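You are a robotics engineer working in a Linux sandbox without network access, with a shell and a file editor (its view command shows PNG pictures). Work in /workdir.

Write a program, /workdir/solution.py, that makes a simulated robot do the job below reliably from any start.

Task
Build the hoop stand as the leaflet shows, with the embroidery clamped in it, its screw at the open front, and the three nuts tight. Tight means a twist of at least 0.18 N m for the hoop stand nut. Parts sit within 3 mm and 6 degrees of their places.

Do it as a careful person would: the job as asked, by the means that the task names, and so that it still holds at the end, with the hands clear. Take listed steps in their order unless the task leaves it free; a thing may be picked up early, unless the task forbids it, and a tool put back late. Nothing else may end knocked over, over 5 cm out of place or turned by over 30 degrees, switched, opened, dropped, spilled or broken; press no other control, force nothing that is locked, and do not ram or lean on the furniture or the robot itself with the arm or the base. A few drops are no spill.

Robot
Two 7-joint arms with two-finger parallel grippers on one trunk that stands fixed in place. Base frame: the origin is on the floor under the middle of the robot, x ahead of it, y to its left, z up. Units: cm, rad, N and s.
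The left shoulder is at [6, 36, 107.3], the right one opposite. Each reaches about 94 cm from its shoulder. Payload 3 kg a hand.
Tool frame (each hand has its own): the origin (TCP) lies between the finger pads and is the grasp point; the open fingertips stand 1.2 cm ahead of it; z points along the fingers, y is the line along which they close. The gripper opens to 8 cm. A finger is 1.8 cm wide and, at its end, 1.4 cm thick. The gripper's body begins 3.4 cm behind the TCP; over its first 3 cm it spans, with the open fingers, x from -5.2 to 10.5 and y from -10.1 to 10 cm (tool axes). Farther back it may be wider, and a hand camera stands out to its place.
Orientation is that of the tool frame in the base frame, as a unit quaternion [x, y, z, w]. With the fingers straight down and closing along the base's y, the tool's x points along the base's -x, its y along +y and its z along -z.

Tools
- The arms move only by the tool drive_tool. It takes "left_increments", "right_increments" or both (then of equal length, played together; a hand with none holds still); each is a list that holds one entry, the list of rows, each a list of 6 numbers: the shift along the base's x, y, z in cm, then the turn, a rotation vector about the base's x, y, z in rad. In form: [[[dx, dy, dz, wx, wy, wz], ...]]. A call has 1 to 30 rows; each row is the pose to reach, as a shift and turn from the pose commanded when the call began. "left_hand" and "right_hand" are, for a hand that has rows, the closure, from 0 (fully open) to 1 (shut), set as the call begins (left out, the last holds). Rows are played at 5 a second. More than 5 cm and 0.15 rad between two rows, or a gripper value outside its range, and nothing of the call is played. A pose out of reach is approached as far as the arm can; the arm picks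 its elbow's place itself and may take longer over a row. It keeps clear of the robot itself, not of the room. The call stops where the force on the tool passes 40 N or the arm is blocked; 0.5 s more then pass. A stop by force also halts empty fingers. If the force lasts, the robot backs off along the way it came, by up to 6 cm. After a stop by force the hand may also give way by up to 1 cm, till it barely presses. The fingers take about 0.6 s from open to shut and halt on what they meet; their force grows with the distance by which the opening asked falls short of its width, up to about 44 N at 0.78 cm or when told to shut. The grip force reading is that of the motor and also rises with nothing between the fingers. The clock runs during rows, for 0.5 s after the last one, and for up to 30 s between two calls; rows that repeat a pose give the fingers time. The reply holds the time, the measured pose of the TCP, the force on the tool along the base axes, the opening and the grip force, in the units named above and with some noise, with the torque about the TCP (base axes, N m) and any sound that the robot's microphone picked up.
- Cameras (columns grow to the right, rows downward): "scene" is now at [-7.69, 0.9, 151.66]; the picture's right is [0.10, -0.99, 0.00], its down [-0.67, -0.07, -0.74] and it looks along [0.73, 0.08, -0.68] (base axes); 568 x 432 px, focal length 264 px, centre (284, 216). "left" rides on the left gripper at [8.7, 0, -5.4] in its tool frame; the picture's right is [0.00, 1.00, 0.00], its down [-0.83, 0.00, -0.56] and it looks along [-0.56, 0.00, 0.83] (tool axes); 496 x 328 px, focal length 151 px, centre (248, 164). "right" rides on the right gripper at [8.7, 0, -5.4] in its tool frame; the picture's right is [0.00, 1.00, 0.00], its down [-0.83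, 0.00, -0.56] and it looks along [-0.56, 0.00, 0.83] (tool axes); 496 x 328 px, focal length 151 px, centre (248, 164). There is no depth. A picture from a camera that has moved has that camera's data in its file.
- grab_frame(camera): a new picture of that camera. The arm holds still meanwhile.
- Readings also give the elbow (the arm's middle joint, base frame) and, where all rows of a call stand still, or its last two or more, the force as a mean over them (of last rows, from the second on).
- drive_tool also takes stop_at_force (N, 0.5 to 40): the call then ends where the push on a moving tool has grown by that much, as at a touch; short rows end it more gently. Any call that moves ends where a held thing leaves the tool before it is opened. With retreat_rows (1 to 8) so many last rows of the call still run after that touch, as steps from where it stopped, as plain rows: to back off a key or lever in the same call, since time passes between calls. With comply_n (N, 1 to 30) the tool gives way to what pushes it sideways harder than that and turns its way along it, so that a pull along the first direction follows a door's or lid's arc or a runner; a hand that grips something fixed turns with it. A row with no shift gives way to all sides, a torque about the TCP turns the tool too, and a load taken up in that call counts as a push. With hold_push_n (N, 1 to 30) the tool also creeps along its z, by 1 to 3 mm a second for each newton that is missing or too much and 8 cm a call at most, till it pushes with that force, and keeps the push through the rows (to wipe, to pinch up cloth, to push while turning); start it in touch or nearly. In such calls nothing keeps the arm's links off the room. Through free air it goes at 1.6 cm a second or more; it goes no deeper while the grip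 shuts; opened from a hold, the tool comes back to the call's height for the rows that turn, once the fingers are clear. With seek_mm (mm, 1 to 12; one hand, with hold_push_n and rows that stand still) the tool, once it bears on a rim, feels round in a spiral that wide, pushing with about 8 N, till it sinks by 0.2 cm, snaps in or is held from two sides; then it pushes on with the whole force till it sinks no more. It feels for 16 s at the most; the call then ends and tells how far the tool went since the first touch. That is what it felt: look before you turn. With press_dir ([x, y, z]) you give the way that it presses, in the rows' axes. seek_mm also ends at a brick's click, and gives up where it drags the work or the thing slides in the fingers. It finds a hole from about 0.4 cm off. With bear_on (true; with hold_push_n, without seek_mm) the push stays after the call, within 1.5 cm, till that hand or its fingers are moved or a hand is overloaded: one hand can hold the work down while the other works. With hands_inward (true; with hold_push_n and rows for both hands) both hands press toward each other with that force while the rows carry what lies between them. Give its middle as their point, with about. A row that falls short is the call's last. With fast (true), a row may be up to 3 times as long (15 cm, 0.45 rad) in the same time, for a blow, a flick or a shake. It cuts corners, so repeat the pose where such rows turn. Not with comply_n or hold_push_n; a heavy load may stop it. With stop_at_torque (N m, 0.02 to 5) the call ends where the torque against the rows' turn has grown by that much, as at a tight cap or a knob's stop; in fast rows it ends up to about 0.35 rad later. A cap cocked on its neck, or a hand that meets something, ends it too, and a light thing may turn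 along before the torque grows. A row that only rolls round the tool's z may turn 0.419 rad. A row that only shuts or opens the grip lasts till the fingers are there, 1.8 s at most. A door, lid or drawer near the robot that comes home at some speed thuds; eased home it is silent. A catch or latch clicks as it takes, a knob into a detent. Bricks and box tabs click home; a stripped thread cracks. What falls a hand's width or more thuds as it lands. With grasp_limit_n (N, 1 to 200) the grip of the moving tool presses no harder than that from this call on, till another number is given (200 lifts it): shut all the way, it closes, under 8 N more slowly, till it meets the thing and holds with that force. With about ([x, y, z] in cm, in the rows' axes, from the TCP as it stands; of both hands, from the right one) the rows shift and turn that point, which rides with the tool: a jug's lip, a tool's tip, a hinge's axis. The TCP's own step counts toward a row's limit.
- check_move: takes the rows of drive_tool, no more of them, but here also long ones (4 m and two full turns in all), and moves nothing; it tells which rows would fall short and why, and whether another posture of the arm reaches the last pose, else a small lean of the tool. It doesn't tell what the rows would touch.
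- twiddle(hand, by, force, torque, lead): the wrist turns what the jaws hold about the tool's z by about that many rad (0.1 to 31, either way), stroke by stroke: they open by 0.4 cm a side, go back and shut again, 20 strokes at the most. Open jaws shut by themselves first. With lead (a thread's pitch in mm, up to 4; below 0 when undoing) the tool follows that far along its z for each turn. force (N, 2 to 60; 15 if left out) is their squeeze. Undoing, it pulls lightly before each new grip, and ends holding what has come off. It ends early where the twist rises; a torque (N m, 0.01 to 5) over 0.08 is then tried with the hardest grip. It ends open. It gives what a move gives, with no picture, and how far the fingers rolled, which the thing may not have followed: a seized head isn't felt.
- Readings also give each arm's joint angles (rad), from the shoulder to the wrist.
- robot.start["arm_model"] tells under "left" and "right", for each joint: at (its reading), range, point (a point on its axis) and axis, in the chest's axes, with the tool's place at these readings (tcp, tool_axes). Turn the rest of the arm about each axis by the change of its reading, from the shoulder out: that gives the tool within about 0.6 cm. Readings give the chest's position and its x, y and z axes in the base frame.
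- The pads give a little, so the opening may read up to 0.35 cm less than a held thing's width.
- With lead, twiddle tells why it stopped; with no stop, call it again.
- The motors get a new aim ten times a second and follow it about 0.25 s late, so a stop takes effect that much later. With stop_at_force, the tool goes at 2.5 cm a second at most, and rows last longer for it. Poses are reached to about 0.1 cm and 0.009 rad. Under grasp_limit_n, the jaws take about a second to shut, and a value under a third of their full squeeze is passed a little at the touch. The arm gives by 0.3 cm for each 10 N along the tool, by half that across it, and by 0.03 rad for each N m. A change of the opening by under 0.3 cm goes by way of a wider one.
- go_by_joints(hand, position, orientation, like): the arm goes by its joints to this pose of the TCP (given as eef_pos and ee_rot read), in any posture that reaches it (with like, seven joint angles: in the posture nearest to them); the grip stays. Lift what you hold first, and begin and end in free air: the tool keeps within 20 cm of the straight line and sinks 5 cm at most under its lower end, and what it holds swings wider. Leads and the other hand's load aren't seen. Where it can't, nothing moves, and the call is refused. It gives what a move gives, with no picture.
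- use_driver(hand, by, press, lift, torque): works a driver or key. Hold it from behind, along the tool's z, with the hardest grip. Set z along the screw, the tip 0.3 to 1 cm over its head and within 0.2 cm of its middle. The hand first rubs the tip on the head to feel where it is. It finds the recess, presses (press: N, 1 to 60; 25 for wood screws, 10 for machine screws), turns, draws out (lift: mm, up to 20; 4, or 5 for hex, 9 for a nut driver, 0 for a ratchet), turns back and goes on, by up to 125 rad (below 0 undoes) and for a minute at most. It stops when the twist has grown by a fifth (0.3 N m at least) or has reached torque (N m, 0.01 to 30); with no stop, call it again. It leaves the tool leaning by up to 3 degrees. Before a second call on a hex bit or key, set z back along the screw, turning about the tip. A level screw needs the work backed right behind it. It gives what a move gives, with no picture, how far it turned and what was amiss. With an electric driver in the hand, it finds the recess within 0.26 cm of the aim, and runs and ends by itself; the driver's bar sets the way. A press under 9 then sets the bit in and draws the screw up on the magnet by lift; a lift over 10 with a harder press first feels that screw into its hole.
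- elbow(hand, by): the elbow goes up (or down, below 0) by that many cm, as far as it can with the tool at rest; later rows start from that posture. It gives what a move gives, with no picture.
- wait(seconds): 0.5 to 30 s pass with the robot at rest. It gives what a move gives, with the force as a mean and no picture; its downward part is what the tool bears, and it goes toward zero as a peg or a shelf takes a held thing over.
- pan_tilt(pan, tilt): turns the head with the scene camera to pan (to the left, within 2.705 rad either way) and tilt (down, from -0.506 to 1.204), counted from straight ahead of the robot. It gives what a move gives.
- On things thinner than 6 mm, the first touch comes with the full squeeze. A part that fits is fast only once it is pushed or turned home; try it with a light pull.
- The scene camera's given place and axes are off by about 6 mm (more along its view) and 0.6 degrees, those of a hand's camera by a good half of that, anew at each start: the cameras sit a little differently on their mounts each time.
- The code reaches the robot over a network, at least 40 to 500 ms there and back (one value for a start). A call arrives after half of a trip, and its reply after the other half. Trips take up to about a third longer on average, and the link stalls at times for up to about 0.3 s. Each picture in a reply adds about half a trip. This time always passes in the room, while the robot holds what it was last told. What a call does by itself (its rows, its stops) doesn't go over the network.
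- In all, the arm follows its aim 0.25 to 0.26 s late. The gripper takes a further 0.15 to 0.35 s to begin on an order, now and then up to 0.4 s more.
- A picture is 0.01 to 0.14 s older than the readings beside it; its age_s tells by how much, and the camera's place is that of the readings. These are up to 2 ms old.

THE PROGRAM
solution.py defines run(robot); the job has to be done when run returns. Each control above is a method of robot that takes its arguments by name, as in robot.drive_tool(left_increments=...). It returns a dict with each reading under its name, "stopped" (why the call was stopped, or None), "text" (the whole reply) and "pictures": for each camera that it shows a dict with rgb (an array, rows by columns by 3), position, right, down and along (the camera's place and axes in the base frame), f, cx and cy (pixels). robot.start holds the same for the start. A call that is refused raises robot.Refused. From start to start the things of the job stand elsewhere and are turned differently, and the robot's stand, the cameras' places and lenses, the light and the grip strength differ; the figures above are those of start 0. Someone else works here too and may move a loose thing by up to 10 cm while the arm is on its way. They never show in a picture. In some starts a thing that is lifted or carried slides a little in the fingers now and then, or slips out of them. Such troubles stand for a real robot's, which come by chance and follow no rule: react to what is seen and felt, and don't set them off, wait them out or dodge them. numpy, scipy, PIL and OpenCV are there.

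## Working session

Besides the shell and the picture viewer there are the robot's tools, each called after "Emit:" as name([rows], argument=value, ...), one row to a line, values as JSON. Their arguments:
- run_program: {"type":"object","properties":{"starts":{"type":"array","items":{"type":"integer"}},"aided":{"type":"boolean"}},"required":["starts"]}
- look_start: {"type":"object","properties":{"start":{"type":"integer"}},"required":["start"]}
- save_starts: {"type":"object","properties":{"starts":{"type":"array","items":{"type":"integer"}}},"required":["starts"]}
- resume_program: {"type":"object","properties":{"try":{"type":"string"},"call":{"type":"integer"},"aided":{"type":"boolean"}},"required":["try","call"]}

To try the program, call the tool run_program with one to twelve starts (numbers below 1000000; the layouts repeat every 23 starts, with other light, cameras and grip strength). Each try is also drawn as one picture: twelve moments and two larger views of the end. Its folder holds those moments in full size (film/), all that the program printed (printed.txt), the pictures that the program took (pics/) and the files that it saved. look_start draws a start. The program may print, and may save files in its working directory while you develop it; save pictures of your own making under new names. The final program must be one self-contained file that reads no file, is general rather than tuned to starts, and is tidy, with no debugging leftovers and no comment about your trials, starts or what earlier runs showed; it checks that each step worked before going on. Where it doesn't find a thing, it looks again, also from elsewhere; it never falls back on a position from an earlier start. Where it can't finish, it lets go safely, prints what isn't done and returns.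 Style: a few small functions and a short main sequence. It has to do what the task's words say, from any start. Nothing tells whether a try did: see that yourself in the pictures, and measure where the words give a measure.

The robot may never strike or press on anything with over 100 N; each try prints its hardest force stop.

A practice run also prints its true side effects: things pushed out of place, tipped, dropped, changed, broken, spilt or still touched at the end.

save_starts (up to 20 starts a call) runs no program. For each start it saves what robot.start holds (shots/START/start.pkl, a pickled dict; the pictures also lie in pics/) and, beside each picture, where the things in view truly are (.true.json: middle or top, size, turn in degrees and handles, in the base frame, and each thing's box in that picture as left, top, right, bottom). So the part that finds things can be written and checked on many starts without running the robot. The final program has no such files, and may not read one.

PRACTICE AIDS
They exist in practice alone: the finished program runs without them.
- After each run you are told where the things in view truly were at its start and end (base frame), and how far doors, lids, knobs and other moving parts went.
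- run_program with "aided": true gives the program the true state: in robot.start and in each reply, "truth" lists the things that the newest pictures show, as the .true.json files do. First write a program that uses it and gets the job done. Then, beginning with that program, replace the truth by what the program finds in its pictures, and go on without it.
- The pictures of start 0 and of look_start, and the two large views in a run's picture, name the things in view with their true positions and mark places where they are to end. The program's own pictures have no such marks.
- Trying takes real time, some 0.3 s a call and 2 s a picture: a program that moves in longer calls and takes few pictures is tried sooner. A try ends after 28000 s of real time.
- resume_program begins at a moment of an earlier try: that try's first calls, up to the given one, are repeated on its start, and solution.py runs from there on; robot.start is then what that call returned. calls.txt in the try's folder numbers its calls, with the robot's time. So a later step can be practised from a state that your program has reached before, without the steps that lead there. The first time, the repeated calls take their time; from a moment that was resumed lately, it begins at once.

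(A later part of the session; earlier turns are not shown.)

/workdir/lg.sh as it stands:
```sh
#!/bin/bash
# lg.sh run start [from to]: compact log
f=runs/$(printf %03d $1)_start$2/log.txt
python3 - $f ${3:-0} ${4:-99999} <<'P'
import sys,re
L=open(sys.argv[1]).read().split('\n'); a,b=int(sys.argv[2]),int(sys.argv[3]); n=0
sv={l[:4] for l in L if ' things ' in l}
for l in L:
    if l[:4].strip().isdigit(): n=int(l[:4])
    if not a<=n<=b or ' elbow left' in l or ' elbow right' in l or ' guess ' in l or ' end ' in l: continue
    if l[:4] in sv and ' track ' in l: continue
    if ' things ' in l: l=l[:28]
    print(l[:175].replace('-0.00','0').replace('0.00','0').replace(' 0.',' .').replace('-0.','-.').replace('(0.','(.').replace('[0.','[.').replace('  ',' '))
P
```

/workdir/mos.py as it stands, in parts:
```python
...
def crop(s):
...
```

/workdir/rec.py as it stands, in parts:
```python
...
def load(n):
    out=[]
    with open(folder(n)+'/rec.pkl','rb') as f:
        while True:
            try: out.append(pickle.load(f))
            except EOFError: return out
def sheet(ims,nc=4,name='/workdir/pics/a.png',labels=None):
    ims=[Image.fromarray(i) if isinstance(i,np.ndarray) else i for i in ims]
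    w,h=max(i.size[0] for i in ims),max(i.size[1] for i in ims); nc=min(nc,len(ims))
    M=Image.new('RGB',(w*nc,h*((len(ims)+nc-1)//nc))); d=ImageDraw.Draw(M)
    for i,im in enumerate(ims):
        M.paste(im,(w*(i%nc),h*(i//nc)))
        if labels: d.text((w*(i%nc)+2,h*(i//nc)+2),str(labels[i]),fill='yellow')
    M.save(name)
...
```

```bash
cd /workdir && cat src/c_view.py src/d_find.py
```

```text
# ---------------------------------------------------------------- pictures

# Ranges of log(red / green), log(blue / green) and log(green), all counted from the felt's.
COLOURS = {
    "pale wood": [(0.36, 0.7), (-0.33, 0.05), (0.15, 2)],
    "wood": [(0.38, 0.7), (-0.7, -0.05), (-0.3, 2)],
    "walnut": [(0.36, 0.85), (-0.4, 0.22), (-3, 0.2)],
    "dark walnut": [(0.36, 0.85), (-0.4, 0.22), (-3, -0.35)],
    "brass": [(0.15, 0.9), (-4, -0.38), (-2, 2)],
    "glare": [(0.15, 0.7), (-0.6, 0.3), (0.3, 3)],
    "steel": [(0.17, 0.39), (0.02, 0.4), (-1, 2)],
    "white": [(0.17, 0.39), (0.02, 0.4), (0.0, 2)],
    "purple": [(0.4, 1.2), (0.5, 2), (-3, 1)],
    "blue": [(-0.6, 0.25), (0.45, 2), (-3, 1)],
}


class View:
    """A picture of a hand camera. Its mount is the camera's true pose in its stated one."""

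    def __init__(self, picture, hand, opening, mount):
        self.rgb = picture["rgb"].astype(np.float32)
        self.stated = pose(*picture["position"])
        axes = np.c_[picture["right"], picture["down"], picture["along"]]
        self.stated[:3, :3] = Rotation.from_matrix(axes).as_matrix()
        self.focal, self.centre = picture["f"], np.array([picture["cx"], picture["cy"]]) - 0.5
        self.camera = self.stated @ mount
        self.open = self.unhidden(hand, opening)
        red, green, blue = cv2.split(cv2.GaussianBlur(self.rgb, (0, 0), 1) + 1)
        self.felt = ((green > 1.15 * red) & (green > 1.03 * blue)) * self.open
        felt = np.median(self.rgb[self.felt > 0], 0) if self.felt.sum() > 300 else np.array([67, 88, 72])
        self.even = ((self.rgb + 3) / (felt + 3)).astype(np.float32)
        self.shares = {}

    def share(self, *colours):
        """From 0 to 1 for each pixel: how well it has one of these colours."""
        for colour in set(colours) - set(self.shares):
            red, green, blue = cv2.split(np.log(cv2.GaussianBlur(self.even, (0, 0), 0.6)))
            red = red + 0.15 * (cv2.blur(self.rgb[..., 0], (3, 3)) > 245)   # what overexposure has cut off
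            inside = [np.minimum(value - low, high - value) / soft for value, (low, high), soft
                      in zip((red - green, blue - green, green), COLOURS[colour], (0.08, 0.12, 0.4))]
            self.shares[colour] = np.clip(np.min(inside, 0) + 0.5, 0, 1) * self.open
        return np.max([self.shares[colour] for colour in colours], 0)

    def unhidden(self, hand, opening):
        """1 where the gripper does not hide the scene."""
        mask = np.ones(self.rgb.shape[:2], np.float32)
        pieces = [[(x, y, z) for x in (-2, 2) for y in (-11, 11) for z in (-3.7, -6)]]
        for side, (a, b) in itertools.product((-1, 1), itertools.pairwise(FINGER)):
            pieces.append([(x, side * (opening / 2 + y), z) for z, half, *across in (a, b)
                           for x in (-half, half) for y in across])
        for piece in pieces:
            corners = self.pixels(moved(hand, np.array(piece))).round().astype(np.int32)
            cv2.fillConvexPoly(mask, cv2.convexHull(corners), 0)
        return cv2.erode(mask, np.ones((5, 5)))

    def pixels(self, points):
        local = (points - self.camera[:3, 3]) @ self.camera[:3, :3]
        return self.centre + self.focal * local[..., :2] / np.maximum(local[..., 2:], 0.05)

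    def ground(self, pixels, height):
        """Where the rays of these pixels meet a level plane."""
        rays = np.c_[(pixels - self.centre) / self.focal, np.ones(len(pixels))] @ self.camera[:3, :3].T
        return self.camera[:3, 3] + rays * (height - self.camera[2, 3]) / rays[:, 2:]

    def grain(self, points):
        """The length that one pixel covers on a level surface at these points."""
        rays = points - self.camera[:3, 3]
        return (rays ** 2).sum(-1) / np.maximum(-rays[..., 2], 1) / self.focal


def sample(image, pixels, how=cv2.INTER_LINEAR):
    return cv2.remap(image, pixels.astype(np.float32), None, how)


def level_grid(frame, half, step, height=0.0):
    x, y = np.meshgrid(*(np.arange(-h, h, step) for h in half), indexing="ij")
    return moved(frame, np.stack([x, y, np.full_like(x, height)], -1))


def felt_matches(views, board, window):
    """For each pair of views, the pixels that show the same fibres of the felt."""
    step, half = 0.1, 12
    grid = level_grid(board, (20, 42), step)
    textures, usable = [], []
    for view in views:
        pixels = view.pixels(grid)
        grey = sample(np.log(view.rgb.sum(-1) + 10), pixels, cv2.INTER_CUBIC)
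        textures.append(cv2.GaussianBlur(grey, (0, 0), 1.2) - cv2.GaussianBlur(grey, (0, 0), 4))
        felt = (sample(view.felt, pixels) > 0.5) & (view.grain(grid) < 0.3)
        usable.append(cv2.blur(felt.astype(np.float32), (2 * half + 9,) * 2) > 0.995)
    wide = half + window
    for a, b in itertools.combinations(range(len(views)), 2):
        here, there = [], []
        for i, j in wide + 16 * np.argwhere((usable[a] & usable[b])[wide:-wide:16, wide:-wide:16]):
            match = cv2.matchTemplate(textures[b][i - wide:i + wide + 1, j - wide:j + wide + 1],
                                      textures[a][i - half:i + half + 1, j - half:j + half + 1],
                                      cv2.TM_CCOEFF_NORMED)
            u, v = np.unravel_index(match.argmax(), match.shape)
            if match[u, v] > 0.55 and 0 < min(u, v) and max(u, v) < 2 * window:
                shift = np.array([u + vertex(*match[u - 1:u + 2, v]), v + vertex(*match[u, v - 1:v + 2])])
                here.append(grid[i, j])
                there.append(grid[i, j] + board[:3, :2] @ (shift - window) * step)
        if here:
            yield views[a], views[a].pixels(np.array(here)), views[b], views[b].pixels(np.array(there))


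def vertex(before, peak, after):
    """Where between three samples their parabola has its top."""
    return np.clip((after - before) / (2 * (2 * peak - before - after) + 1e-9), -1, 1)


def calibrate(views, board):
    """Finds the camera mount under which all views agree about the felt, and gives it to them."""
    def mismatch(values):
        for view in views:
            view.camera = view.stated @ pose(*values)
        return np.concatenate([a.ground(p, FELT) - b.ground(q, FELT) for a, p, b, q in pairs])[:, :2].ravel()

    values = np.zeros(6)
    for window in (22, 6, 3):
        pairs = list(felt_matches(views, board, window))
        if sum(len(pair[1]) for pair in pairs) < 40:
            raise Setback("too little felt was seen to check the camera")
        for loss in ("soft_l1", "cauchy"):
            values = least_squares(mismatch, values, loss=loss, f_scale=0.03).x
        left = mismatch(values)
    DBG('cal', len(left) // 2, np.median(np.abs(left)).round(4), values.round(4))
    return pose(*values)


# ---------------------------------------------------------------- finding things

@functools.cache
def edges(kind):
    """Samples of the level edges: points, normals of the wall, and +1 on top or -1 below."""
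    spacing = 0.35 if kind.radius > 5 else 0.15
    found = []
    for prism in (prism for prism in kind.body if prism.radius + prism.half[0] > 0.2):
        for inner in (False, True)[:1 + bool(prism.bore)]:
            points, normals = prism.rim(spacing, inner)
            found += [(points + UP * prism.top, normals, 1), (points + UP * prism.bottom, normals, -1)]
    for hole in kind.holes:
        points, normals = hole.rim(0.15)
        found.append((points + UP * hole.top, -normals, 1))
    return [np.concatenate(part) for part in zip(*((p, n, np.full(len(p), f)) for p, n, f in found))]


def outline(thing, view, others):
    """The edges of a thing that a view shows: points in its frame, and outward normals in the picture."""
    eye = moved(inv(thing.pose), view.camera[None, :3, 3])[0]
    points, normals, faces = edges(thing.kind)
    rays = (eye - points) / norm(eye - points, axis=1, keepdims=True)
    wall, lid = (rays * normals).sum(1), rays[:, 2] * faces
    shown = (lid > 0.1) | (wall > 0.3)
    outward = np.where(lid[:, None] > 0.1, normals, UP * faces[:, None])
    found = [(points[shown], np.cross(UP, normals[shown]), outward[shown])]
    for prism in thing.kind.body:
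        rim, normals = prism.rim(prism.radius / 30)
        facing = ((eye - rim) * normals).sum(1) > 0
        heights = np.arange(prism.bottom + 0.2, prism.top - 0.1, 0.15)[:, None]
        for k in np.flatnonzero(facing != np.roll(facing, 1)):
            side = np.cross(eye - rim[k], UP)
            side *= np.sign(side[:2] @ (rim[k, :2] - prism.at)) / norm(side)
            found.append((rim[k] + UP * heights, UP + 0 * heights, side + 0 * heights))
    points, along, outward = (np.concatenate(part) for part in zip(*found))
    pixels, along, outward = (view.pixels(moved(thing.pose, points + 0.01 * d)) for d in (0, along, outward))
    normals = (along - pixels) @ [[0, 1], [-1, 0]]
    normals *= (np.sign((normals * (outward - pixels)).sum(1)) / (norm(normals, axis=1) + 1e-9))[:, None]
    rays = moved(thing.pose, points[:, None] + (eye - points)[:, None] * np.linspace(0.08, 0.85, 24)[:, None] ** 2)
    clear = gap(rays, [thing, *others], far=0.0).min(1) > -0.02
    clear &= sample(view.open, pixels[None] + 3 * normals * [[[1]], [[-1]]]).min(0) > 0.9
    return points[clear], normals[clear]


def nearest_edges(view, colours, pixels, normals, span):
    """How far along each normal the picture has an edge of such a colour, and how clear that is."""
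    steps = np.arange(-span - 2, span + 2.1, 0.5)
    lines = pixels[:, None] + normals[:, None] * steps[:, None]
    tones = sample(view.even, lines, cv2.INTER_CUBIC) @ [[0.15, 1, 0], [0.15, -1, -0.7], [0.1, 0, 0.7]]
    slope = norm(tones[:, 5:-1] - tones[:, 2:-4] + tones[:, 4:-2] - tones[:, 1:-5], axis=-1)
    slope /= 2 * tones[..., 0].mean(1, keepdims=True) + 0.2
    own = sample(view.share(*colours), lines)
    peak = slope[:, 1:-1]
    worth = peak * (peak >= np.maximum(slope[:, :-2], slope[:, 2:])) * (own[:, :-8] + 0.03) * (1 - 0.6 * own[:, 8:])
    worth *= 1 - 0.4 * (steps[4:-4] / span) ** 2
    rows, best = np.arange(len(lines)), worth.argmax(1)
    shift = steps[best + 4] + 0.5 * vertex(*(slope[rows, best + k] for k in range(3)))
    return shift, np.clip(worth[rows, best] / 0.1 - 0.2, 0, 1)


def fit(thing, views, others, play, frame=None, search=0.6):
    """Fits the thing's outline to the pictures. Returns its pose and the share of the outline that agrees.

    play says how freely it may shift along and turn about the frame's axes, in the order of pose().
    """
    frame = thing.pose if frame is None else frame
    rest, play, values = inv(frame) @ thing.pose, np.array(play, float), np.zeros(6)
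    for stage, reach in enumerate(search * np.array([1, 0.7, 0.4, 0.2, 0.1])):
        now = Thing(thing.kind, frame @ pose(*values * play) @ rest)
        if stage in (0, 2):
            outlines = [(view, *outline(now, view, others)) for view in views]
        seen = []
        for view, points, normals in outlines:
            if len(points) > 5:
                pixels = view.pixels(moved(now.pose, points))
                span = int(np.clip(reach * view.focal / distance(view.camera, now.pose) + 1, 2, 16))
                shift, worth = nearest_edges(view, thing.kind.colours, pixels, normals, span)
                seen.append((view, points, normals, pixels + normals * shift[:, None], worth, span + 0 * worth))
        if not seen:
            return thing.pose, 0.0
        worth, span = (np.concatenate([entry[k] for entry in seen]) for k in (4, 5))
        for softness in (0.6, 0.4, 0.25, 0.25):
            trials = frame @ pose(*((values + 1e-3 * np.eye(7, 6, -1)) * play).T) @ rest
            errors = np.concatenate([((view.pixels(moved(trials, points)) - found) * normals).sum(-1)
                                     for view, points, normals, found, *_ in seen], 1)
            slopes = (errors[1:] - errors[0]) / 1e-3
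            weighted = slopes * 0.5 * worth / (1 + (errors[0] / (softness * span)) ** 2)
            values -= np.linalg.solve(weighted @ slopes.T + np.eye(6), weighted @ errors[0] + values)
    DBGFIT(locals())
    return frame @ pose(*values * play) @ rest, float((worth * (np.abs(errors[0]) < 1)).sum() / (len(worth) + 8))


def consensus(views, grid, image):
    """The mean of what the views show at the points of a grid, the sharper ones counting more."""
    total = weight = 1e-3
    for view in views:
        pixels, sharpness = view.pixels(grid), view.grain(grid) ** -2
        total = total + sharpness * sample(image(view), pixels)
        weight = weight + sharpness * sample(view.open, pixels)
    return (total / (weight + 0.05)).astype(np.float32)


def find_board(views):
    grid = level_grid(pose(78, 0, FELT), (35, 70), 0.2)
    felt = (consensus(views, grid, lambda view: view.felt) > 0.35).astype(np.uint8)
    points = grid[cv2.morphologyEx(felt, cv2.MORPH_OPEN, np.ones((7, 7))) > 0]
    if len(points) < 1000:
        raise Setback("the felt board is not in sight")
    (x, y), _, angle = cv2.minAreaRect(points[:, :2].astype(np.float32))
    return Thing(BOARD, pose(x, y, FELT, wrapped(np.radians(angle), np.pi / 2)))


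def can_rest(kind, where, things):
    """Whether a part in about this pose is borne by the things, and not inside them."""
    gaps = gap(moved(where, hull(kind)), things)
    return gaps.min() < 0.6 and np.mean(gaps < -0.3) < 0.25


def guesses(kind, views, board, rest):
    """Poses of things of a kind that rest in this way (a pose over the board's middle), the likeliest first."""
    step, lying = 0.2, lies(rest)
    level = rest[2, 3] + rest[2, 2] * kind.level
    grid = level_grid(board @ pose(-2, 3), (22, 57), step, level)
    folds = 1 if lying else kind.folds
    yaws = np.arange(0, 2 * np.pi / folds - 0.01, np.radians(7.5)) if folds else [0.0]
    size = round((kind.height / 2 if lying else kind.radius) / step) + 5.49
    patch = level_grid(pose(step / 2, step / 2), (size * step, size * step), step, level)
    scores = np.zeros((len(yaws), *grid.shape[:2]), np.float32)
    for colour, weight, prisms in kind.signs or [(kind.colours[0], 1, kind.body)]:
        if colour == "walnut" and moved(rest, hull(kind))[:, 2].min() < -0.3:
            colour = "dark walnut"  # the table has the same hue
        votes = np.maximum(consensus(views, grid, lambda view: view.share(colour) - view.felt), 0)
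        for score, yaw in zip(scores, yaws):
            local = moved(inv(pose(yaw=yaw) @ rest), patch)
            gaps = np.min([prism.gap(local) for prism in prisms], 0)
            inside, around = gaps <= 0, (gaps > 0.3) & (gaps < 0.9)
            score += weight * cv2.filter2D(votes, -1, inside / inside.sum() - around / around.sum())
    best, turn = scores.max(0), scores.argmax(0)
    peaks = np.argwhere((best == cv2.dilate(best, np.ones((13, 13)))) & (best > 0.08))
    return [pose(*grid[peak][:2], FELT, heading(board[:2, 0]) + yaws[turn[peak]]) @ rest
            for peak in sorted(map(tuple, peaks), key=lambda peak: -best[peak])]


def nearest_views(views, point, count=5):
    showing = [view for view in views if sample(view.open, view.pixels(point[None, None]))[0, 0] > 0.5]
    return sorted(showing, key=lambda view: view.grain(point))[:count]


def thickness(kind):
    """The height of the axis of a part that lies on its side."""
    return max(prism.half[0] + prism.radius for prism in kind.body)


def on_side(kind):
    """The pose of a part on its side, its middle over the origin. An upended one is let go a little short of that."""
    return pose(z=thickness(kind), pitch=np.pi / 2 + 0.22 * kind.upended) @ pose(z=-kind.height / 2)


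def rested(thing, board):
    """The thing's pose set level on the surface that it is nearly on, if there is one."""
    kind, where = thing.kind, thing.pose
    if lies(where):
        turn, lift = pose(yaw=heading(where[:3, 2]), pitch=np.pi / 2), thickness(kind)
    else:
        turn, lift = pose(yaw=heading(where[:3, 0])), kind.height / 2
    x, y, z = middle(thing)
    on_board = gap(np.array([x, y, FELT - 0.5]), [board]) < 0
    floors = [FELT, FELT + 2] + {DISC: [PEG], NUT: [FELT + 11.07]}.get(kind, []) if on_board else [TABLE]
    floor = min(floors, key=lambda floor: abs(z - lift - floor))
    if kind is RING or z - lift - floor > 0.33 or turn[:3, 2] @ where[:3, 2] < np.cos(0.3 / kind.radius):
        return where
    if kind is NUT and not lies(where) and z - lift - floor < -0.23:    # its head is that low only upside down
        turn = pose(pitch=np.pi)
    return pose(x, y, floor + lift) @ turn @ pose(z=-kind.height / 2)


def track(thing, views, things, search=0.3, needed=0.45):
    """Corrects the pose of a thing from pictures. Tells whether they show it about there.

    One picture tells the distance of a small thing poorly, so there only a clear difference counts.
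    """
    kind = thing.kind
    play = [search, search, 0.01, 0.05 if kind.folds or lies(thing.pose) else 0, 0, 0]
    if kind is RING:
        play[2], play[4], play[5] = 0.1, 0.02, 0.02
    where, support = fit(thing, views, without(things, thing), play, pose(*middle(thing)), search)
    doubt = 0.45 if len(views) == 1 and kind.radius < 5 else 0
    DBG('track', thing, where, support)
    if support > max(needed, 0.5) and distance(where, thing.pose) > doubt:
        thing.pose = where
    return support > needed


def seen_hold(arm, view, things):
    """The pose of the arm's load in the hand, as the hand's own camera shows it."""
    kind, where = arm.load.kind, arm.pose @ arm.hold
    _, unmoved = fit(Thing(kind, where), [view], things, (0.03, 0.03, 0.03, 0.002, 0.002, 0.002), arm.pose, 0.1)
    if kind.offset:
        frame, tips = arm.pose, [(0, 0)] + [(0.09, 0), (-0.09, 0), (0, 0.09), (0, -0.09)] * (unmoved < 0.45)
        starts = [frame @ pose(pitch=pitch, roll=roll) @ arm.hold for pitch, roll in tips]
        play, needed = (0.1, 0.05, 0.1, 0.05, 0.05, 0.02), max(unmoved - 0.05, 0.3)
    else:
        frame = arm.pose @ pose(pitch=np.arctan2(-arm.hold[0, 2], -arm.hold[2, 2]))
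        starts = where @ pose(z=np.array([0, -0.6, -1.2, -1.8]))
        play, needed = (0.02, 0.02, 0.3, 0.003, 0.08 if kind is LEG else 0.005, 0.003), max(unmoved + 0.08, 0.6)
    fits = []
    for seen in starts:
        for search in (0.9, 0.35):
            seen, support = fit(Thing(kind, seen), [view], things, play, frame, search)
        fits.append((support, seen))
    support, seen = max(fits, key=lambda entry: entry[0])
    DBG('hold', arm, seen, unmoved, support)
    if support < needed or kind is PIN and distance(seen, where) < 0.5:
        return arm.hold
    return inv(arm.pose) @ seen


def is_gone(thing, view):
    """Whether a view shows bare felt where a thing should be."""
    pixels = view.pixels(moved(thing.pose, hull(thing.kind)))[None]
    shown, bare = sample(view.open, pixels), sample(cv2.erode(view.felt, np.ones((5, 5))), pixels)
    DBG('gone', thing, shown.mean(), bare.mean(), distance(view.camera, thing.pose))
    return distance(view.camera, thing.pose) < 50 * thing.kind.width and bare.mean() > 0.08 + 0.2 * shown.mean()


def askew(kind, goal):
    """Poses in which a part may be at its goal: in its place, or, if it is wide, caught on one side."""
    turns = np.radians(np.arange(0, 360, 60))
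    tipped = [goal @ pose(z=lift, pitch=0.13 * np.cos(turn), roll=0.13 * np.sin(turn))
              for lift in np.arange(1.0, kind.entry, 1.5) for turn in turns]
    return [goal] + (tipped if kind.offset else [])


def is_apart(thing, board, others):
    """Whether a thing can be where it seems to be, beside the others."""
    points = hull(thing.kind)
    points = points[points[:, 2] >= thing.kind.entry] if thing.kind.homes else points   # its foot may be in a hole
    gaps = gap(moved(thing.pose, points), others)
    if gap(middle(thing), [board]) < -0.3 or np.mean(gaps < -0.3) > 0.15 or np.mean(gaps < -0.55) > 0.08:
        return False
    return all(norm((middle(thing) - middle(other)) * (1, 1, other.kind is not thing.kind)) > 1 for other in others)


def sighting(kind, where, views, others, riders, rough):
    """A thing fitted to the pictures from about this pose, and the share of its outline that agrees."""
    thing, lean = Thing(kind, where), 0.1 if kind.offset or lies(where) and kind is not NUT else 0.02
    play = (0.5, 0.5, 0.7 if rough else 0.01, 0.1 if kind.folds or lies(where) else 0, lean, lean)
    for search in (1.2, 0.8, 0.4) if rough else (0.5, 0.4):
        near = nearest_views(views, middle(thing))
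        hiding = others + [Thing(rider.kind, thing.pose @ rider.slot) for rider in riders]
        thing.pose, support = fit(thing, near, hiding, play, pose(*middle(thing)), search)
    thing.pose = rested(thing, others[0])
    DBG('guess', thing, thing.pose, support)
    if support > 0.45:
        track(thing, near, hiding)
    return thing, support


def find(kind, count, views, known, hints, riders=(), odds=lambda thing: 0):
    """Up to so many things of a kind, apart from the known ones, of which the board is the first.

    They are sought at the hints, then resting as usual, and then in any way, where the likeliest are taken.
    riders are parts built onto the thing, which hide some of it; odds tells what speaks against a find.
    """
    floors = (0, -1, 2, 11) if kind in (HOOP, DISC, NUT) else (0, -1, 2)
    rests = [pose(z=floor + 0.4 * (kind in (RING, DISC))) for floor in floors]
    rests += [raised(on_side(kind), floor) for floor in (*floors, 1) if kind.rolls]
    board, usual, found, rated = known[0].pose, int(not kind.homes), [], []
    for stage, ways in enumerate([[], rests[:usual], rests[usual:]]):
        batch = [] if stage else hints + [board @ pose(*home) for home in kind.homes]
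        for rest in ways:
            likely = [where for where in guesses(kind, views, board, rest) if can_rest(kind, where, known + found)]
            batch += likely[:2 * kind.count + 3 * (kind is PIN)]
        for where in batch:
            thing, support = sighting(kind, where, views, known + found, riders, rough=stage or kind.offset)
            if support > (kind.sure if kind.radius > 5 else 0.4):
                rated.append((support - odds(thing) - 0.05 * stage, thing))
        for worth, thing in sorted(rated, key=lambda entry: -entry[0]):
            if (stage == 2 or worth > kind.sure - 0.05 * stage) and is_apart(thing, known[0], known[1:] + found):
                found.append(thing)
            if len(found) == count:
                return found
    return found
```

```bash
cd /workdir && for s in 146 148 145; do echo == $s; n=$(grep -n 'Looking again' runs/034_start$s/log.txt | head -1 | cut -d: -f1); sed -n "$((n-8)),$((n+1))p" runs/034_start$s/log.txt | cut -c1-200; done
```

```text
== 146
 130   337s p30 track purple reel [67.36 -13.72 75.00] moved 0.07 sup 0.82  
 134   345s p30 held gripped purple reel w 2.57  elbow [ 29.  14. 116.] settle 
 135   348s p30 held lifted purple reel w 2.57  elbow [ 27.  15. 120.] settle 
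 138   355s p31 track base [82.04 -1.96 75.00] moved 0.05 sup 0.89  
 140   357s p32 over purple reel [0.02 -0.06 7.30] f [ 0.3  0.4 -0.4] w 2.58  
 143   370s p32 down purple reel [-0.00 -0.11 -0.01] f [-0.9  0.7  0.4] w 2.52  
 146   375s p33 track purple reel [89.35 6.63 77.00] moved 0.14 sup 0.35  
 146   375s p33 placed purple reel seen [-0.00 -0.11 0.00] 
Looking again: the purple reel is not in its place
 161   405s p37 elbow left [ 33.  30. 125.] [ 32.  28. 126.]
== 148
 123   288s p30 track purple reel [71.42 -18.70 75.00] moved 0.10 sup 0.90  
 127   296s p30 held gripped purple reel w 2.53  elbow [ 31.  16. 109.] settle 
 128   299s p30 held lifted purple reel w 2.53  elbow [ 30.  16. 117.] settle 
 131   306s p31 track base [77.86 -2.52 74.98] moved 0.13 sup 0.95  
 133   308s p32 over purple reel [0.01 0.01 7.32] f [-0.1 -0.3  0.6] w 2.53  
 136   321s p32 down purple reel [-0.02 -0.05 0.04] f [ 0.1 -0.1  0.7] w 2.53  
 139   325s p33 track purple reel [84.69 6.41 76.98] moved 0.15 sup 0.20  
 139   325s p33 placed purple reel seen [-0.02 -0.05 0.00] 
Looking again: the purple reel is not in its place
 146   341s p34 elbow left [ 25.  25. 131.] [ 26.  29. 132.]
== 145
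 272   647s p62 gone nut [0.32 0.12 23.94]
 272   647s p62 hold hoop sup 0.44 -> 0.47 shift [-0.09 0.08 0.19] rot [0.92 0.18 0.42] old  new 
 273   649s p62 over hoop [-0.11 -0.02 3.98] f [-0.2  0.2 -1. ] w 0.59  
 275   656s p62 down hoop [0.04 0.02 0.48] f [-0.3 -0.2 -0.1] w 0.59  
 276   656s p63 hold hoop sup 0.47 -> 0.44 shift [-0.03 0.05 0.06] rot [0.89 0.68 0.26] old  new 
 277   659s p63 down hoop [0.07 0.05 -0.23] f [-0.4 -0.8  0.3] w 0.59  
 280   663s p64 track hoop [74.56 -10.20 85.97] moved 0.06 sup 0.43  
 280   663s p64 placed hoop seen [0.04 0.05 0.00] 
Looking again: the hoop is not in its place
 294   693s p68 elbow left [ 31.  29. 128.] [ 29.  27. 128.]
```

```bash
cd /workdir && cat rec.py t15.py t13.py && cat src/a_model.py | sed -n 100,239p
```

```text
import pickle,sys,glob
import numpy as np
from PIL import Image, ImageDraw
def folder(n): return glob.glob('/workdir/runs/%03d_start%s'%(int(str(n).split(':')[0]),(str(n).split(':')+['*'])[1]))[0]
def load(n):
    out=[]
    with open(folder(n)+'/rec.pkl','rb') as f:
        while True:
            try: out.append(pickle.load(f))
            except EOFError: return out
def sheet(ims,nc=4,name='/workdir/pics/a.png',labels=None):
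    ims=[Image.fromarray(i) if isinstance(i,np.ndarray) else i for i in ims]
    w,h=max(i.size[0] for i in ims),max(i.size[1] for i in ims); nc=min(nc,len(ims))
    M=Image.new('RGB',(w*nc,h*((len(ims)+nc-1)//nc))); d=ImageDraw.Draw(M)
    for i,im in enumerate(ims):
        M.paste(im,(w*(i%nc),h*(i//nc)))
        if labels: d.text((w*(i%nc)+2,h*(i//nc)+2),str(labels[i]),fill='yellow')
    M.save(name)
if __name__=='__main__':
    S=load(sys.argv[1]); ks=eval('np.r_[%s]'%sys.argv[2]); z=float(sys.argv[3]) if len(sys.argv)>3 else 1; nc=int(sys.argv[4]) if len(sys.argv)>4 else 3
    sheet([Image.fromarray(S[k]['pic']['rgb']).rotate(180).resize((int(496*z),int(328*z)),Image.LANCZOS) for k in ks],nc,labels=[f"{k} n{S[k]['n']} {S[k]['cam']} {S[k]['tag']}" for k in ks])
# offline survey from recorded pictures: t15.py run:start last_picture [unbuilt kind]
from t13 import *
exec(open('dev_rec.py').read()+open('dev_log.py').read(),dv.__dict__)
def survey(n,k,statecall=None,prep=None,verbose=('things',)):
    S=load(n); j=state(n,statecall or S[k]['n']-1); V=S[k-13:k+1]
    class R: pass
    R.n=0; R.last={'t':0}; R.k=k; R.truth=alltruth(V); R.note=lambda d:0; dv.REC[:]=[R]
    dv.DBG=lambda w,*a: dv._DBG(w,*a) if w in('guess',) and a[0].kind.name in verbose or w in verbose else 0
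    j.look_round=lambda arm,aside:[view(j,s) for s in V if s['cam']==arm.name]
    if prep: prep(j)
    t=time.time()
    try: j.survey()
    except Setback as e: print(e)
    print(n,'time',round(time.time()-t,1),'open',[k.name for k,_ in j.open_steps()][:2],len(j.things)); return j
def released(kind):
    def prep(j):
        for p in j.loose(kind)[:1]+j.built(kind): p.slot=None; p.pose=j.base.pose@[s for k,s in STEPS if k is kind][0]
    return prep
if __name__=='__main__':
    for n,k,kind in (('29:37',102,RING),('29:25',132,RING)):
        j=survey(n,k,prep=released(kind),verbose=(kind.name,))
        for p in j.loose(kind): print(plan_grasp(j.arms,p,j.things)[0], bool(plan_move(j.arms,p,j.base.pose@STEPS[7][1],j.things)))
    j=survey('29:25',83,verbose=('leg',))
    for n in ('29:23','29:35'): survey(n,len(load(n))-2,verbose=('base','hoop'))
import dv
from t10 import *
from t7 import FR
dv.DBG=lambda *a:0
K={k.name:k for k in KINDS+[BOARD]}
def state(n,call):
    N=[d for d in notes(n) if d['what']=='state']; st=([N[0]]+[d for d in N if d['n']<=call])[-1]['state']
    j=Job(FR()); j.things=[Thing(K[t[0]],*t[1:]) for t in st[0]]; j.base=j.things[1]
    for a,(m,l,h) in zip(j.arms,st[1]): a.mount=m
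    return j
def view(j,s): return mkview(s,j.arms[s['cam']=='right'].mount)
if __name__=='__main__':
    j=state('29:44',342); P=pose(66.47,-2.04,76.77,.52,-.45)@DOWN; pts,w=hand_shape(4.4)
    for Q in (P,raised(P,1.1),raised(P,2.2),ready(P)):
        for t in j.things[1:]:
            g=gap(moved(Q,pts),[t]); g2=gap(j.arms[0].posture(Q)[1],[t],far=9)
            if g.min()<2 or g2.min()<7: print(t.kind.name,g.min().round(2),pts[g.argmin()],g2.min().round(1),end='; ')
        print()
    for n in ('29:30','29:44','29:31'):
        S=load(n)
        for l in open(folder(n)+'/log.txt'):
            w=l.split()
            if len(w)>4 and w[3]=='over' and w[4] in('disc','nut','hoop','seat'):
                s=S[int(w[2][1:])]
                if s.get('d'): continue
                s['d']=1; j=state(n,s['n']); v=view(j,s); o=''
                for t in [j.base]+j.built(RING,HOOP):
                    P,sup=fit(t,[v],without(j.things,t),(.3,.3,.01,.05,0,0),pose(*middle(t)),.3); o+=' %s %.2f %.2f'%(t.kind.name[:4],sup,distance(P,t.pose))
                print(n,w[4],o)
# ---------------------------------------------------------------- the kit

@dataclass(frozen=True, eq=False)
class Kind:
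    """A kind of part. Its frame lies in the middle of its foot, with z along its axis."""
    name: str
    count: int
    body: tuple
    holes: tuple = ()
    colours: tuple = ()     # the first is the one that it is sought by
    level: float = 0.0      # the height of the section that it is sought by
    signs: tuple = ()       # colours, weights and prisms that it is sought by instead
    folds: int = 0          # its symmetry about z; 0 if it is round
    width: float = 0.0      # where it is gripped
    offset: float = 0.0     # of the grip from the axis
    tips: float = 0.0       # height of the fingertips over its foot
    entry: float = 0.0      # how far it slides down into its place
    drop: float = 0.0       # the last piece of that way, which it falls by itself
    play: float = 0.4       # how far from its place it may be seen when it sits there
    sure: float = 0.52      # the share of its outline that settles where it is
    rolls: bool = False     # it may lie on its side
    twin: bool = False      # its two ends are alike
    upended: bool = False   # it is gripped from its foot
    homes: tuple = ()       # where the board's racks hold it

    @property
    def height(self):
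        return max(prism.top for prism in self.body)

    @property
    def radius(self):
        return max(norm(prism.at) + norm(prism.half) + prism.radius for prism in self.body)


RING_CENTRE = (-2.07, 0.0)
MORTISES = round_about(8.8, RING_CENTRE)
PIN_HOLES = [(6.7, 9.0), (6.7, -9.0)]
REEL = dict(body=(Prism(1.38, 0, 0.2), Prism(1.31, 0.2, 3.6), Prism(1.38, 3.6, 3.8)),
            holes=(Prism(0.37, 0, 3.8),), level=1.5, width=2.6, tips=1.2, entry=4.7, sure=0.7, rolls=True, twin=True)

PLATE = (Prism(1.31, 0.25, 2, half=(7.6, 9.7)),)
SOCKETS = (*(Prism(0.04, 0.5, 2, at, (0.68, 0.68)) for at in MORTISES),
           *(Prism(0.32, 0.5, 2, at) for at in PIN_HOLES))
SEAT, BOSSES = (Prism(7.98, 0, 1, bore=6.3),), tuple(Prism(1, 0, 2.35, at) for at in round_about(8.8))
RIM, CLOTH = Prism(7.6, 0, 1.4, bore=6.85), Prism(6.85, 0, 0.1)
SCREW = Prism(0.25, 0.5, 1.0, (-8.4, -0.6), (0, 1.35))

BASE = Kind("base", 1, PLATE, SOCKETS, ("pale wood", "walnut"), level=1.95, folds=1,
            signs=(("pale wood", 1, PLATE), ("pale wood", -0.5, SOCKETS)))
PIN = Kind("pin", 2, (Prism(0.29, 0.1, 6.05), Prism(0.1, 0, 6.2)), (), ("brass", "glare"),
           level=4.0, width=0.6, tips=3.7, entry=1.5, rolls=True, twin=True, homes=((-10.5, -19.2), (-10.5, -23.2)))
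PURPLE = Kind("purple reel", 1, colours=("purple", "white"), **REEL)
BLUE = Kind("blue reel", 1, colours=("blue", "white"), **REEL)
LEG = Kind("leg", 3, (Prism(0.05, 0, 1.3, half=(0.63, 0.63)), Prism(0.1, 1.3, 9.3, half=(0.9, 0.9)),
                      Prism(0.25, 9.3, 13.25)), (), ("walnut", "steel"),
           level=6.0, folds=4, width=0.5, tips=9.7, entry=1.3, rolls=True,
           homes=((-10.5, 23.5), (-10.5, 28.5), (-10.5, 33.5)))
RING = Kind("seat ring", 1, SEAT + BOSSES, tuple(Prism(0.37, 0, 2.35, boss.at) for boss in BOSSES), ("wood",),
            level=0.95, signs=(("pale wood", 0.5, SEAT), ("wood", 0.5, SEAT), ("wood", 0.5, BOSSES)),
            folds=3, width=1.7, offset=7.15, tips=0.15, entry=3.95)
HOOP = Kind("hoop", 1, (RIM, CLOTH, SCREW), (), ("wood", "steel"),
            level=0.6, signs=(("white", 1, (Prism(6.85, 0, 1),)), ("steel", 0.5, (SCREW,))),
            folds=1, width=0.75, offset=7.22, tips=0.4, entry=1.4, play=0.27)
DISC = Kind("disc", 3, (Prism(1.77, 0.06, 0.88),), (Prism(0.35, 0, 0.88),), ("walnut",),
            level=0.85, width=3.6, tips=-0.15, entry=1.6, drop=0.4)
NUT = Kind("nut", 3, (Prism(0.7, 0, 0.4), Prism(1.27, 0.4, 1.36)), (Prism(0.28, 0, 1.36),), ("brass", "glare"),
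           level=1.0, width=2.6, tips=0.3, entry=0.15, sure=0.7, rolls=True)

KINDS = [BASE, HOOP, RING, LEG, PURPLE, BLUE, PIN, DISC, NUT]
STEPS = [*((PIN, pose(*at, 0.5)) for at in PIN_HOLES),
         (PURPLE, pose(*PIN_HOLES[0], 2.0)), (BLUE, pose(*PIN_HOLES[1], 2.0)),
         *((LEG, pose(*at, 0.7)) for at in MORTISES),
         (RING, pose(*RING_CENTRE, 10.0)), (HOOP, pose(*RING_CENTRE, 10.97)),
         *((DISC, pose(*at, 12.35)) for at in MORTISES),
         *((NUT, pose(*at, 13.8)) for at in MORTISES)]
NUT_HOME, LEAD = 13.22, 0.1 / (2 * np.pi)   # a tight nut's height on the base, and its way down for each rad
SNUG, TIGHT, FIRM = 0.12, 0.19, 0.24        # twists on a nut in N m: it bears, it will do, it has some to spare

# The felt board with all that stands fixed on and round it.
BOARD = Kind("board", 1, (
    Prism(0, -9, -1, half=(60, 90)),                                            # table
    Prism(0, -1, 0, half=(16.5, 39.0)),                                         # felt and rim
    Prism(0, 0, 1.4, (-10.5, 28.5), (1.8, 7.0)),                                # rack of the legs
    Prism(0, 0, 1.4, (-10.5, -21.2), (1.2, 3.0)),                               # rack of the pins
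    *(Prism(1.0, 0, 1.2, (-10.5, y)) for y in (3.6, 10.2, 16.8)),               # pegs of the discs
    *(Prism(1.3, 0, 0.8, at) for at in round_about(7.05, (4.4, 25.5), np.pi)),  # rests of the ring
    *(Prism(0, -1, top, (27.2 + back, 7.9), (10, 22.5))
      for back, top in ((0, 5), (2, 10), (4, 15), (6, 20), (8, 26))),           # leaflet
    Prism(0, -9, 90, (0, 70), (90, 10))))                                       # wall

# Sections of a finger: place along the tool's z, half width, inner and outer face from the opening.
FINGER = [(1.2, 0.9, 0.0, 1.4), (-0.8, 0.9, 0.0, 1.5), (-3.4, 1.1, 1.0, 3.0)]


@dataclass(eq=False)
class Thing:
    kind: Kind
    pose: np.ndarray
    slot: np.ndarray = None     # its pose on the base, once it is built in
    twist: float = 0.0          # N m that a nut has been drawn to


def without(things, *left_out):
    return [thing for thing in things if thing not in left_out]


def gap(points, things, far=3.0):
    """The distance of each point from the nearest of the things, if that is less than far."""
    flat = points.reshape(-1, 3).astype(np.float32)
    least = np.full(len(flat), far, np.float32)
    for thing in things:
        local = moved(inv(thing.pose).astype(np.float32), flat)
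        for prism in thing.kind.body:
            near = np.flatnonzero((local[:, 2] < prism.top + far)
                                  & (np.abs(local[:, 1] - prism.at[1]) < prism.half[1] + prism.radius + far))
            least[near] = np.minimum(least[near], prism.gap(local[near]))
    return least.reshape(points.shape[:-1])


@functools.cache
def hull(kind):
    """Points all over the surface of a kind of part."""
    return np.concatenate([prism.rim(1.2)[0] + UP * z for prism in kind.body
                           for z in np.linspace(prism.bottom, prism.top, int((prism.top - prism.bottom) / 1.2) + 2)])


def lies(where):
    return abs(where[2, 2]) < 0.6


def toppled(where):
    return where[2, 2] < 0.6


def end_for_end(kind):
    return pose(z=kind.height, pitch=np.pi)


def middle(thing):
    return moved(thing.pose, UP[None] * thing.kind.height / 2)[0]
```

```bash
cd /workdir && cat > t29.py <<'E'
import pickle,cv2,numpy as np,glob
ims=[]
for s,k in ((146,33),(148,33),(145,64),(147,33)):
    f=sorted(glob.glob(f'runs/034_start{s}/pics/*.png'))
    print(len(f),f[:3])
E
python3 t29.py; ./lg.sh 34 148 139 200 | head -40; grep -n 'guess purple' runs/034_start148/log.txt | sed -n 1,40p | cut -c1-120
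```

```text
135 ['runs/034_start146/pics/000_left.png', 'runs/034_start146/pics/000_right.png', 'runs/034_start146/pics/000_scene.png']
135 ['runs/034_start148/pics/000_left.png', 'runs/034_start148/pics/000_right.png', 'runs/034_start148/pics/000_scene.png']
166 ['runs/034_start145/pics/000_left.png', 'runs/034_start145/pics/000_right.png', 'runs/034_start145/pics/000_scene.png']
116 ['runs/034_start147/pics/000_left.png', 'runs/034_start147/pics/000_right.png', 'runs/034_start147/pics/000_scene.png']
 139  325s p33 track purple reel [84.69 6.41 76.98] moved .15 sup .20 
 139  325s p33 placed purple reel seen [-.02 -.05 0] 
Looking again: the purple reel is not in its place
 183  409s p47 things 16 bo
 183  409s p47 step purple reel [6.70 9.00 2.00] -----------
Looking again: no purple reel is in sight and within reach
21:  48    86s p15 guess purple reel [82.41 -39.84 75.00] moved 0.00 sup 0.89  
113: 183   409s p47 guess purple reel [84.81 6.17 77.00] moved 0.00 sup 0.67  
115: 183   409s p47 guess purple reel [84.80 6.17 77.00] moved 0.00 sup 0.67  
117: 183   409s p47 guess purple reel [84.76 6.18 75.00] moved 0.00 sup 0.63  
119: 183   409s p47 guess purple reel [84.89 5.07 75.94] moved 0.00 sup 0.31  
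120: 183   409s p47 guess purple reel [84.77 6.19 77.00] moved 0.00 sup 0.65  
122: 183   409s p47 guess purple reel [85.98 4.17 77.72] moved 0.00 sup 0.19 lying 
123: 183   409s p47 guess purple reel [84.94 4.16 79.60] moved 0.00 sup 0.28 lying 
162: 228   507s p61 guess purple reel [84.79 6.09 77.00] moved 0.00 sup 0.62  
164: 228   507s p61 guess purple reel [84.75 6.16 75.00] moved 0.00 sup 0.65  
166: 228   507s p61 guess purple reel [84.74 6.18 75.00] moved 0.00 sup 0.64  
168: 228   507s p61 guess purple reel [85.42 4.81 75.86] moved 0.00 sup 0.36  
169: 228   507s p61 guess purple reel [84.79 6.09 77.00] moved 0.00 sup 0.62  
171: 228   507s p61 guess purple reel [85.24 4.09 78.81] moved 0.00 sup 0.30 lying 
210: 273   604s p75 guess purple reel [84.81 6.11 77.00] moved 0.00 sup 0.66  
212: 273   604s p75 guess purple reel [84.72 6.18 75.00] moved 0.00 sup 0.62  
214: 273   604s p75 guess purple reel [84.72 6.18 75.00] moved 0.00 sup 0.62  
216: 273   604s p75 guess purple reel [84.79 6.12 77.00] moved 0.00 sup 0.67  
218: 273   604s p75 guess purple reel [85.08 5.30 77.03] moved 0.00 sup 0.19 lying 
219: 273   604s p75 guess purple reel [84.88 4.16 79.51] moved 0.00 sup 0.25 lying 
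220: 273   604s p75 guess purple reel [85.06 5.30 77.06] moved 0.00 sup 0.19 lying 
261: 320   703s p89 guess purple reel [84.83 6.14 77.00] moved 0.00 sup 0.60  
263: 320   703s p89 guess purple reel [84.78 6.15 75.00] moved 0.00 sup 0.60  
265: 320   703s p89 guess purple reel [84.90 5.59 77.00] moved 0.00 sup 0.34  
266: 320   703s p89 guess purple reel [84.82 6.13 77.00] moved 0.00 sup 0.61  
268: 320   703s p89 guess purple reel [84.91 5.47 76.82] moved 0.00 sup 0.23 lying 
269: 320   703s p89 guess purple reel [84.20 4.25 79.50] moved 0.00 sup 0.27 lying 
270: 320   703s p89 guess purple reel [84.83 5.30 77.28] moved 0.00 sup 0.26 lying 
310: 366   802s p103 guess purple reel [84.81 6.10 77.00] moved 0.00 sup 0.71  
312: 366   802s p103 guess purple reel [84.77 6.19 75.00] moved 0.00 sup 0.59  
314: 366   802s p103 guess purple reel [84.76 6.20 75.00] moved 0.00 sup 0.59  
316: 366   802s p103 guess purple reel [85.03 4.38 77.00] moved 0.00 sup 0.18  
317: 366   802s p103 guess purple reel [84.81 6.10 77.00] moved 0.00 sup 0.71  
319: 366   802s p103 guess purple reel [84.60 5.14 77.78] moved 0.00 sup 0.22 lying 
320: 366   802s p103 guess purple reel [83.94 4.44 79.67] moved 0.00 sup 0.24 lying 
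360: 412   902s p117 guess purple reel [84.80 6.10 77.00] moved 0.00 sup 0.68  
362: 412   902s p117 guess purple reel [84.77 6.14 77.00] moved 0.00 sup 0.69  
364: 412   902s p117 guess purple reel [84.75 6.20 75.00] moved 0.00 sup 0.64  
366: 412   902s p117 guess purple reel [84.77 6.14 77.00] moved 0.00 sup 0.69  
368: 412   902s p117 guess purple reel [85.22 5.24 76.73] moved 0.00 sup 0.18 lying 
```

```bash
cd /workdir && cat > t29.py <<'E'
from rec import *
ims=[]
for s,k in ((146,33),(148,33),(145,64),(148,30)):
    S=load(f'34:{s}'); ims.append(Image.fromarray(S[k]['pic']['rgb']).rotate(180).crop((100,40,400,260)).resize((750,550),Image.LANCZOS))
sheet(ims,2)
E
python3 t29.py; grep ' things ' runs/034_start148/log.txt | sed -n 2,3p | cut -c1-900;  grep ' things ' runs/034_start146/log.txt | sed -n 2,3p | cut -c1-900; grep ' things ' runs/034_start145/log.txt | sed -n 2,3p | cut -c1-900; cat dev_log.py | head -30
```

```text
 183   409s p47 things 16 boar [76.1 -2.6 75. ]; base [77.9 -2.6 75. ]; hoop [ 82.9 -27.6  75. ]; seat [79.2 31.6 75.2]; leg [65.5 21.  75. ]; leg [65.5 26.  75. ]; leg [65.5 31.  75. ]; blue [ 57.6 -18.5  74. ]; disc [65.5 14.3 75.6]; disc [65.6  1.1 75.6]; disc [65.6  7.7 75.6]; nut [ 63.8 -15.6  75. ]; nut [ 65.6 -11.   75. ]; nut [65.6 -5.4 75. ]
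 228   507s p61 things 16 boar [76.1 -2.6 75. ]; base [77.9 -2.6 75. ]; hoop [ 82.9 -27.6  75. ]; seat [79.2 31.6 75.2]; leg [65.5 26.  75. ]; leg [65.5 21.  75. ]; leg [65.5 31.  75. ]; blue [ 57.6 -18.5  74. ]; disc [65.5 14.3 75.6]; disc [65.6  1.1 75.6]; disc [65.6  7.7 75.6]; nut [ 63.8 -15.6  75. ]; nut [ 65.6 -11.   75. ]; nut [65.6 -5.4 75. ]
 190   460s p47 things 16 boar [80.9 -2.5 75. ]; base [82.  -1.9 75. ]; hoop [ 87.7 -27.5  75. ]; seat [85.9 26.6 75.4]; leg [70.5 20.9 75. ]; leg [70.5 25.9 75. ]; leg [70.5 30.9 75. ]; blue [ 74.9 -45.6  75.4]; disc [70.5 14.2 75.6]; disc [70.5  7.6 75.6]; disc [70.5  1.1 75.6]; nut [ 70.4 -16.5  75. ]; nut [ 70.5 -10.9  75. ]; nut [70.5 -5.3 75. ]
 236   565s p61 things 16 boar [80.9 -2.5 75. ]; base [82.  -1.9 75. ]; hoop [ 87.7 -27.5  75. ]; seat [85.9 26.6 75.4]; leg [70.5 20.9 75. ]; leg [70.5 25.9 75. ]; leg [70.5 30.9 75. ]; blue [ 74.9 -45.6  75.4]; disc [70.5  1.  75.6]; disc [70.5 14.2 75.6]; disc [70.5  7.6 75.6]; nut [ 70.4 -16.6  75. ]; nut [ 70.4 -11.   75. ]; nut [70.4 -5.4 75. ]
 321   744s p78 things 16 boar [76.  -7.6 75. ]; base [ 76.6 -10.5  75. ]; disc [77.8 12.8 75. ]; disc [65.6  9.3 75.6]; disc [65.6  2.7 75.6]; nut [ 62.2 -35.9  75. ]; nut [ 65.1 -21.7  75. ]; nut [ 62.3 -13.9  75. ]
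 367   842s p92 things 16 boar [76.  -7.6 75. ]; base [ 76.6 -10.5  75. ]; disc [77.8 12.8 75. ]; disc [65.6  9.3 75.6]; disc [65.6  2.7 75.6]; nut [ 65.1 -21.7  75. ]; nut [ 62.2 -35.9  75. ]; nut [ 62.3 -13.9  75. ]


np.set_printoptions(suppress=True, precision=2, linewidth=200)
NAMES={'base':'stand base','pin':'pin','purple reel':'purple','blue reel':'blue','leg':'leg','seat ring':'ring','hoop':'beaded','disc':'disc','nut':'stand nut'}
def true_pose(kind,t):
    y=np.radians(t['yaw']+90); c=np.array(t['centre'],float)
    c[:2]+=np.array([np.cos(y),np.sin(y)])*{'seat ring':-.95,'hoop':.6}.get(kind.name,0)
    return pose(*c,y)
def err(kind,P,T):
    best=None
    for t in T:
        if NAMES[kind.name] not in t['name']: continue
        Q=true_pose(kind,t); d=moved(P,np.array([[0,0,kind.height/2]]))[0]-Q[:3,3]
        e=np.r_[d,np.degrees(wrapped(heading(P[:2,0])-heading(Q[:2,0]),2*np.pi/kind.folds)) if kind.folds else 0,np.degrees(np.arccos(min(1,P[2,2])))-t['tilt']]
        if best is None or norm(d)<norm(best[:3]): best=e
    return best if best is not None else np.full(5,99.)
REC=[]
def DBGFIT(l): pass
def _f(v): return '['+' '.join('%.2f'%x for x in v)+']'
def _e(kind,P):
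    e=err(kind,P,REC[0].truth); return '' if e[0]==99 else 'err(%.2f %.2f %.2f y%.0f t%.0f)'%tuple(e)
def _rel(kind,slot):
    T=REC[0].truth; b=[t for t in T if 'stand base' in t['name']]
    if not b: return ''
    e=err(kind,true_pose(BASE,b[0])@pose(z=-1)@slot,T); return 'TRUE-rel(%.2f %.2f %.2f y%.0f t%.0f)'%tuple(-e)
def DBG(what,*a):
    try: _DBG(what,*a)
    except Exception as e: print('   0 LOGFAIL',what,repr(e)[:100])
def _DBG(what,*a):
    R=REC[0]; h='%4d %5.0fs p%d %s'%(R.n,R.last['t'],R.k-1,what)
```

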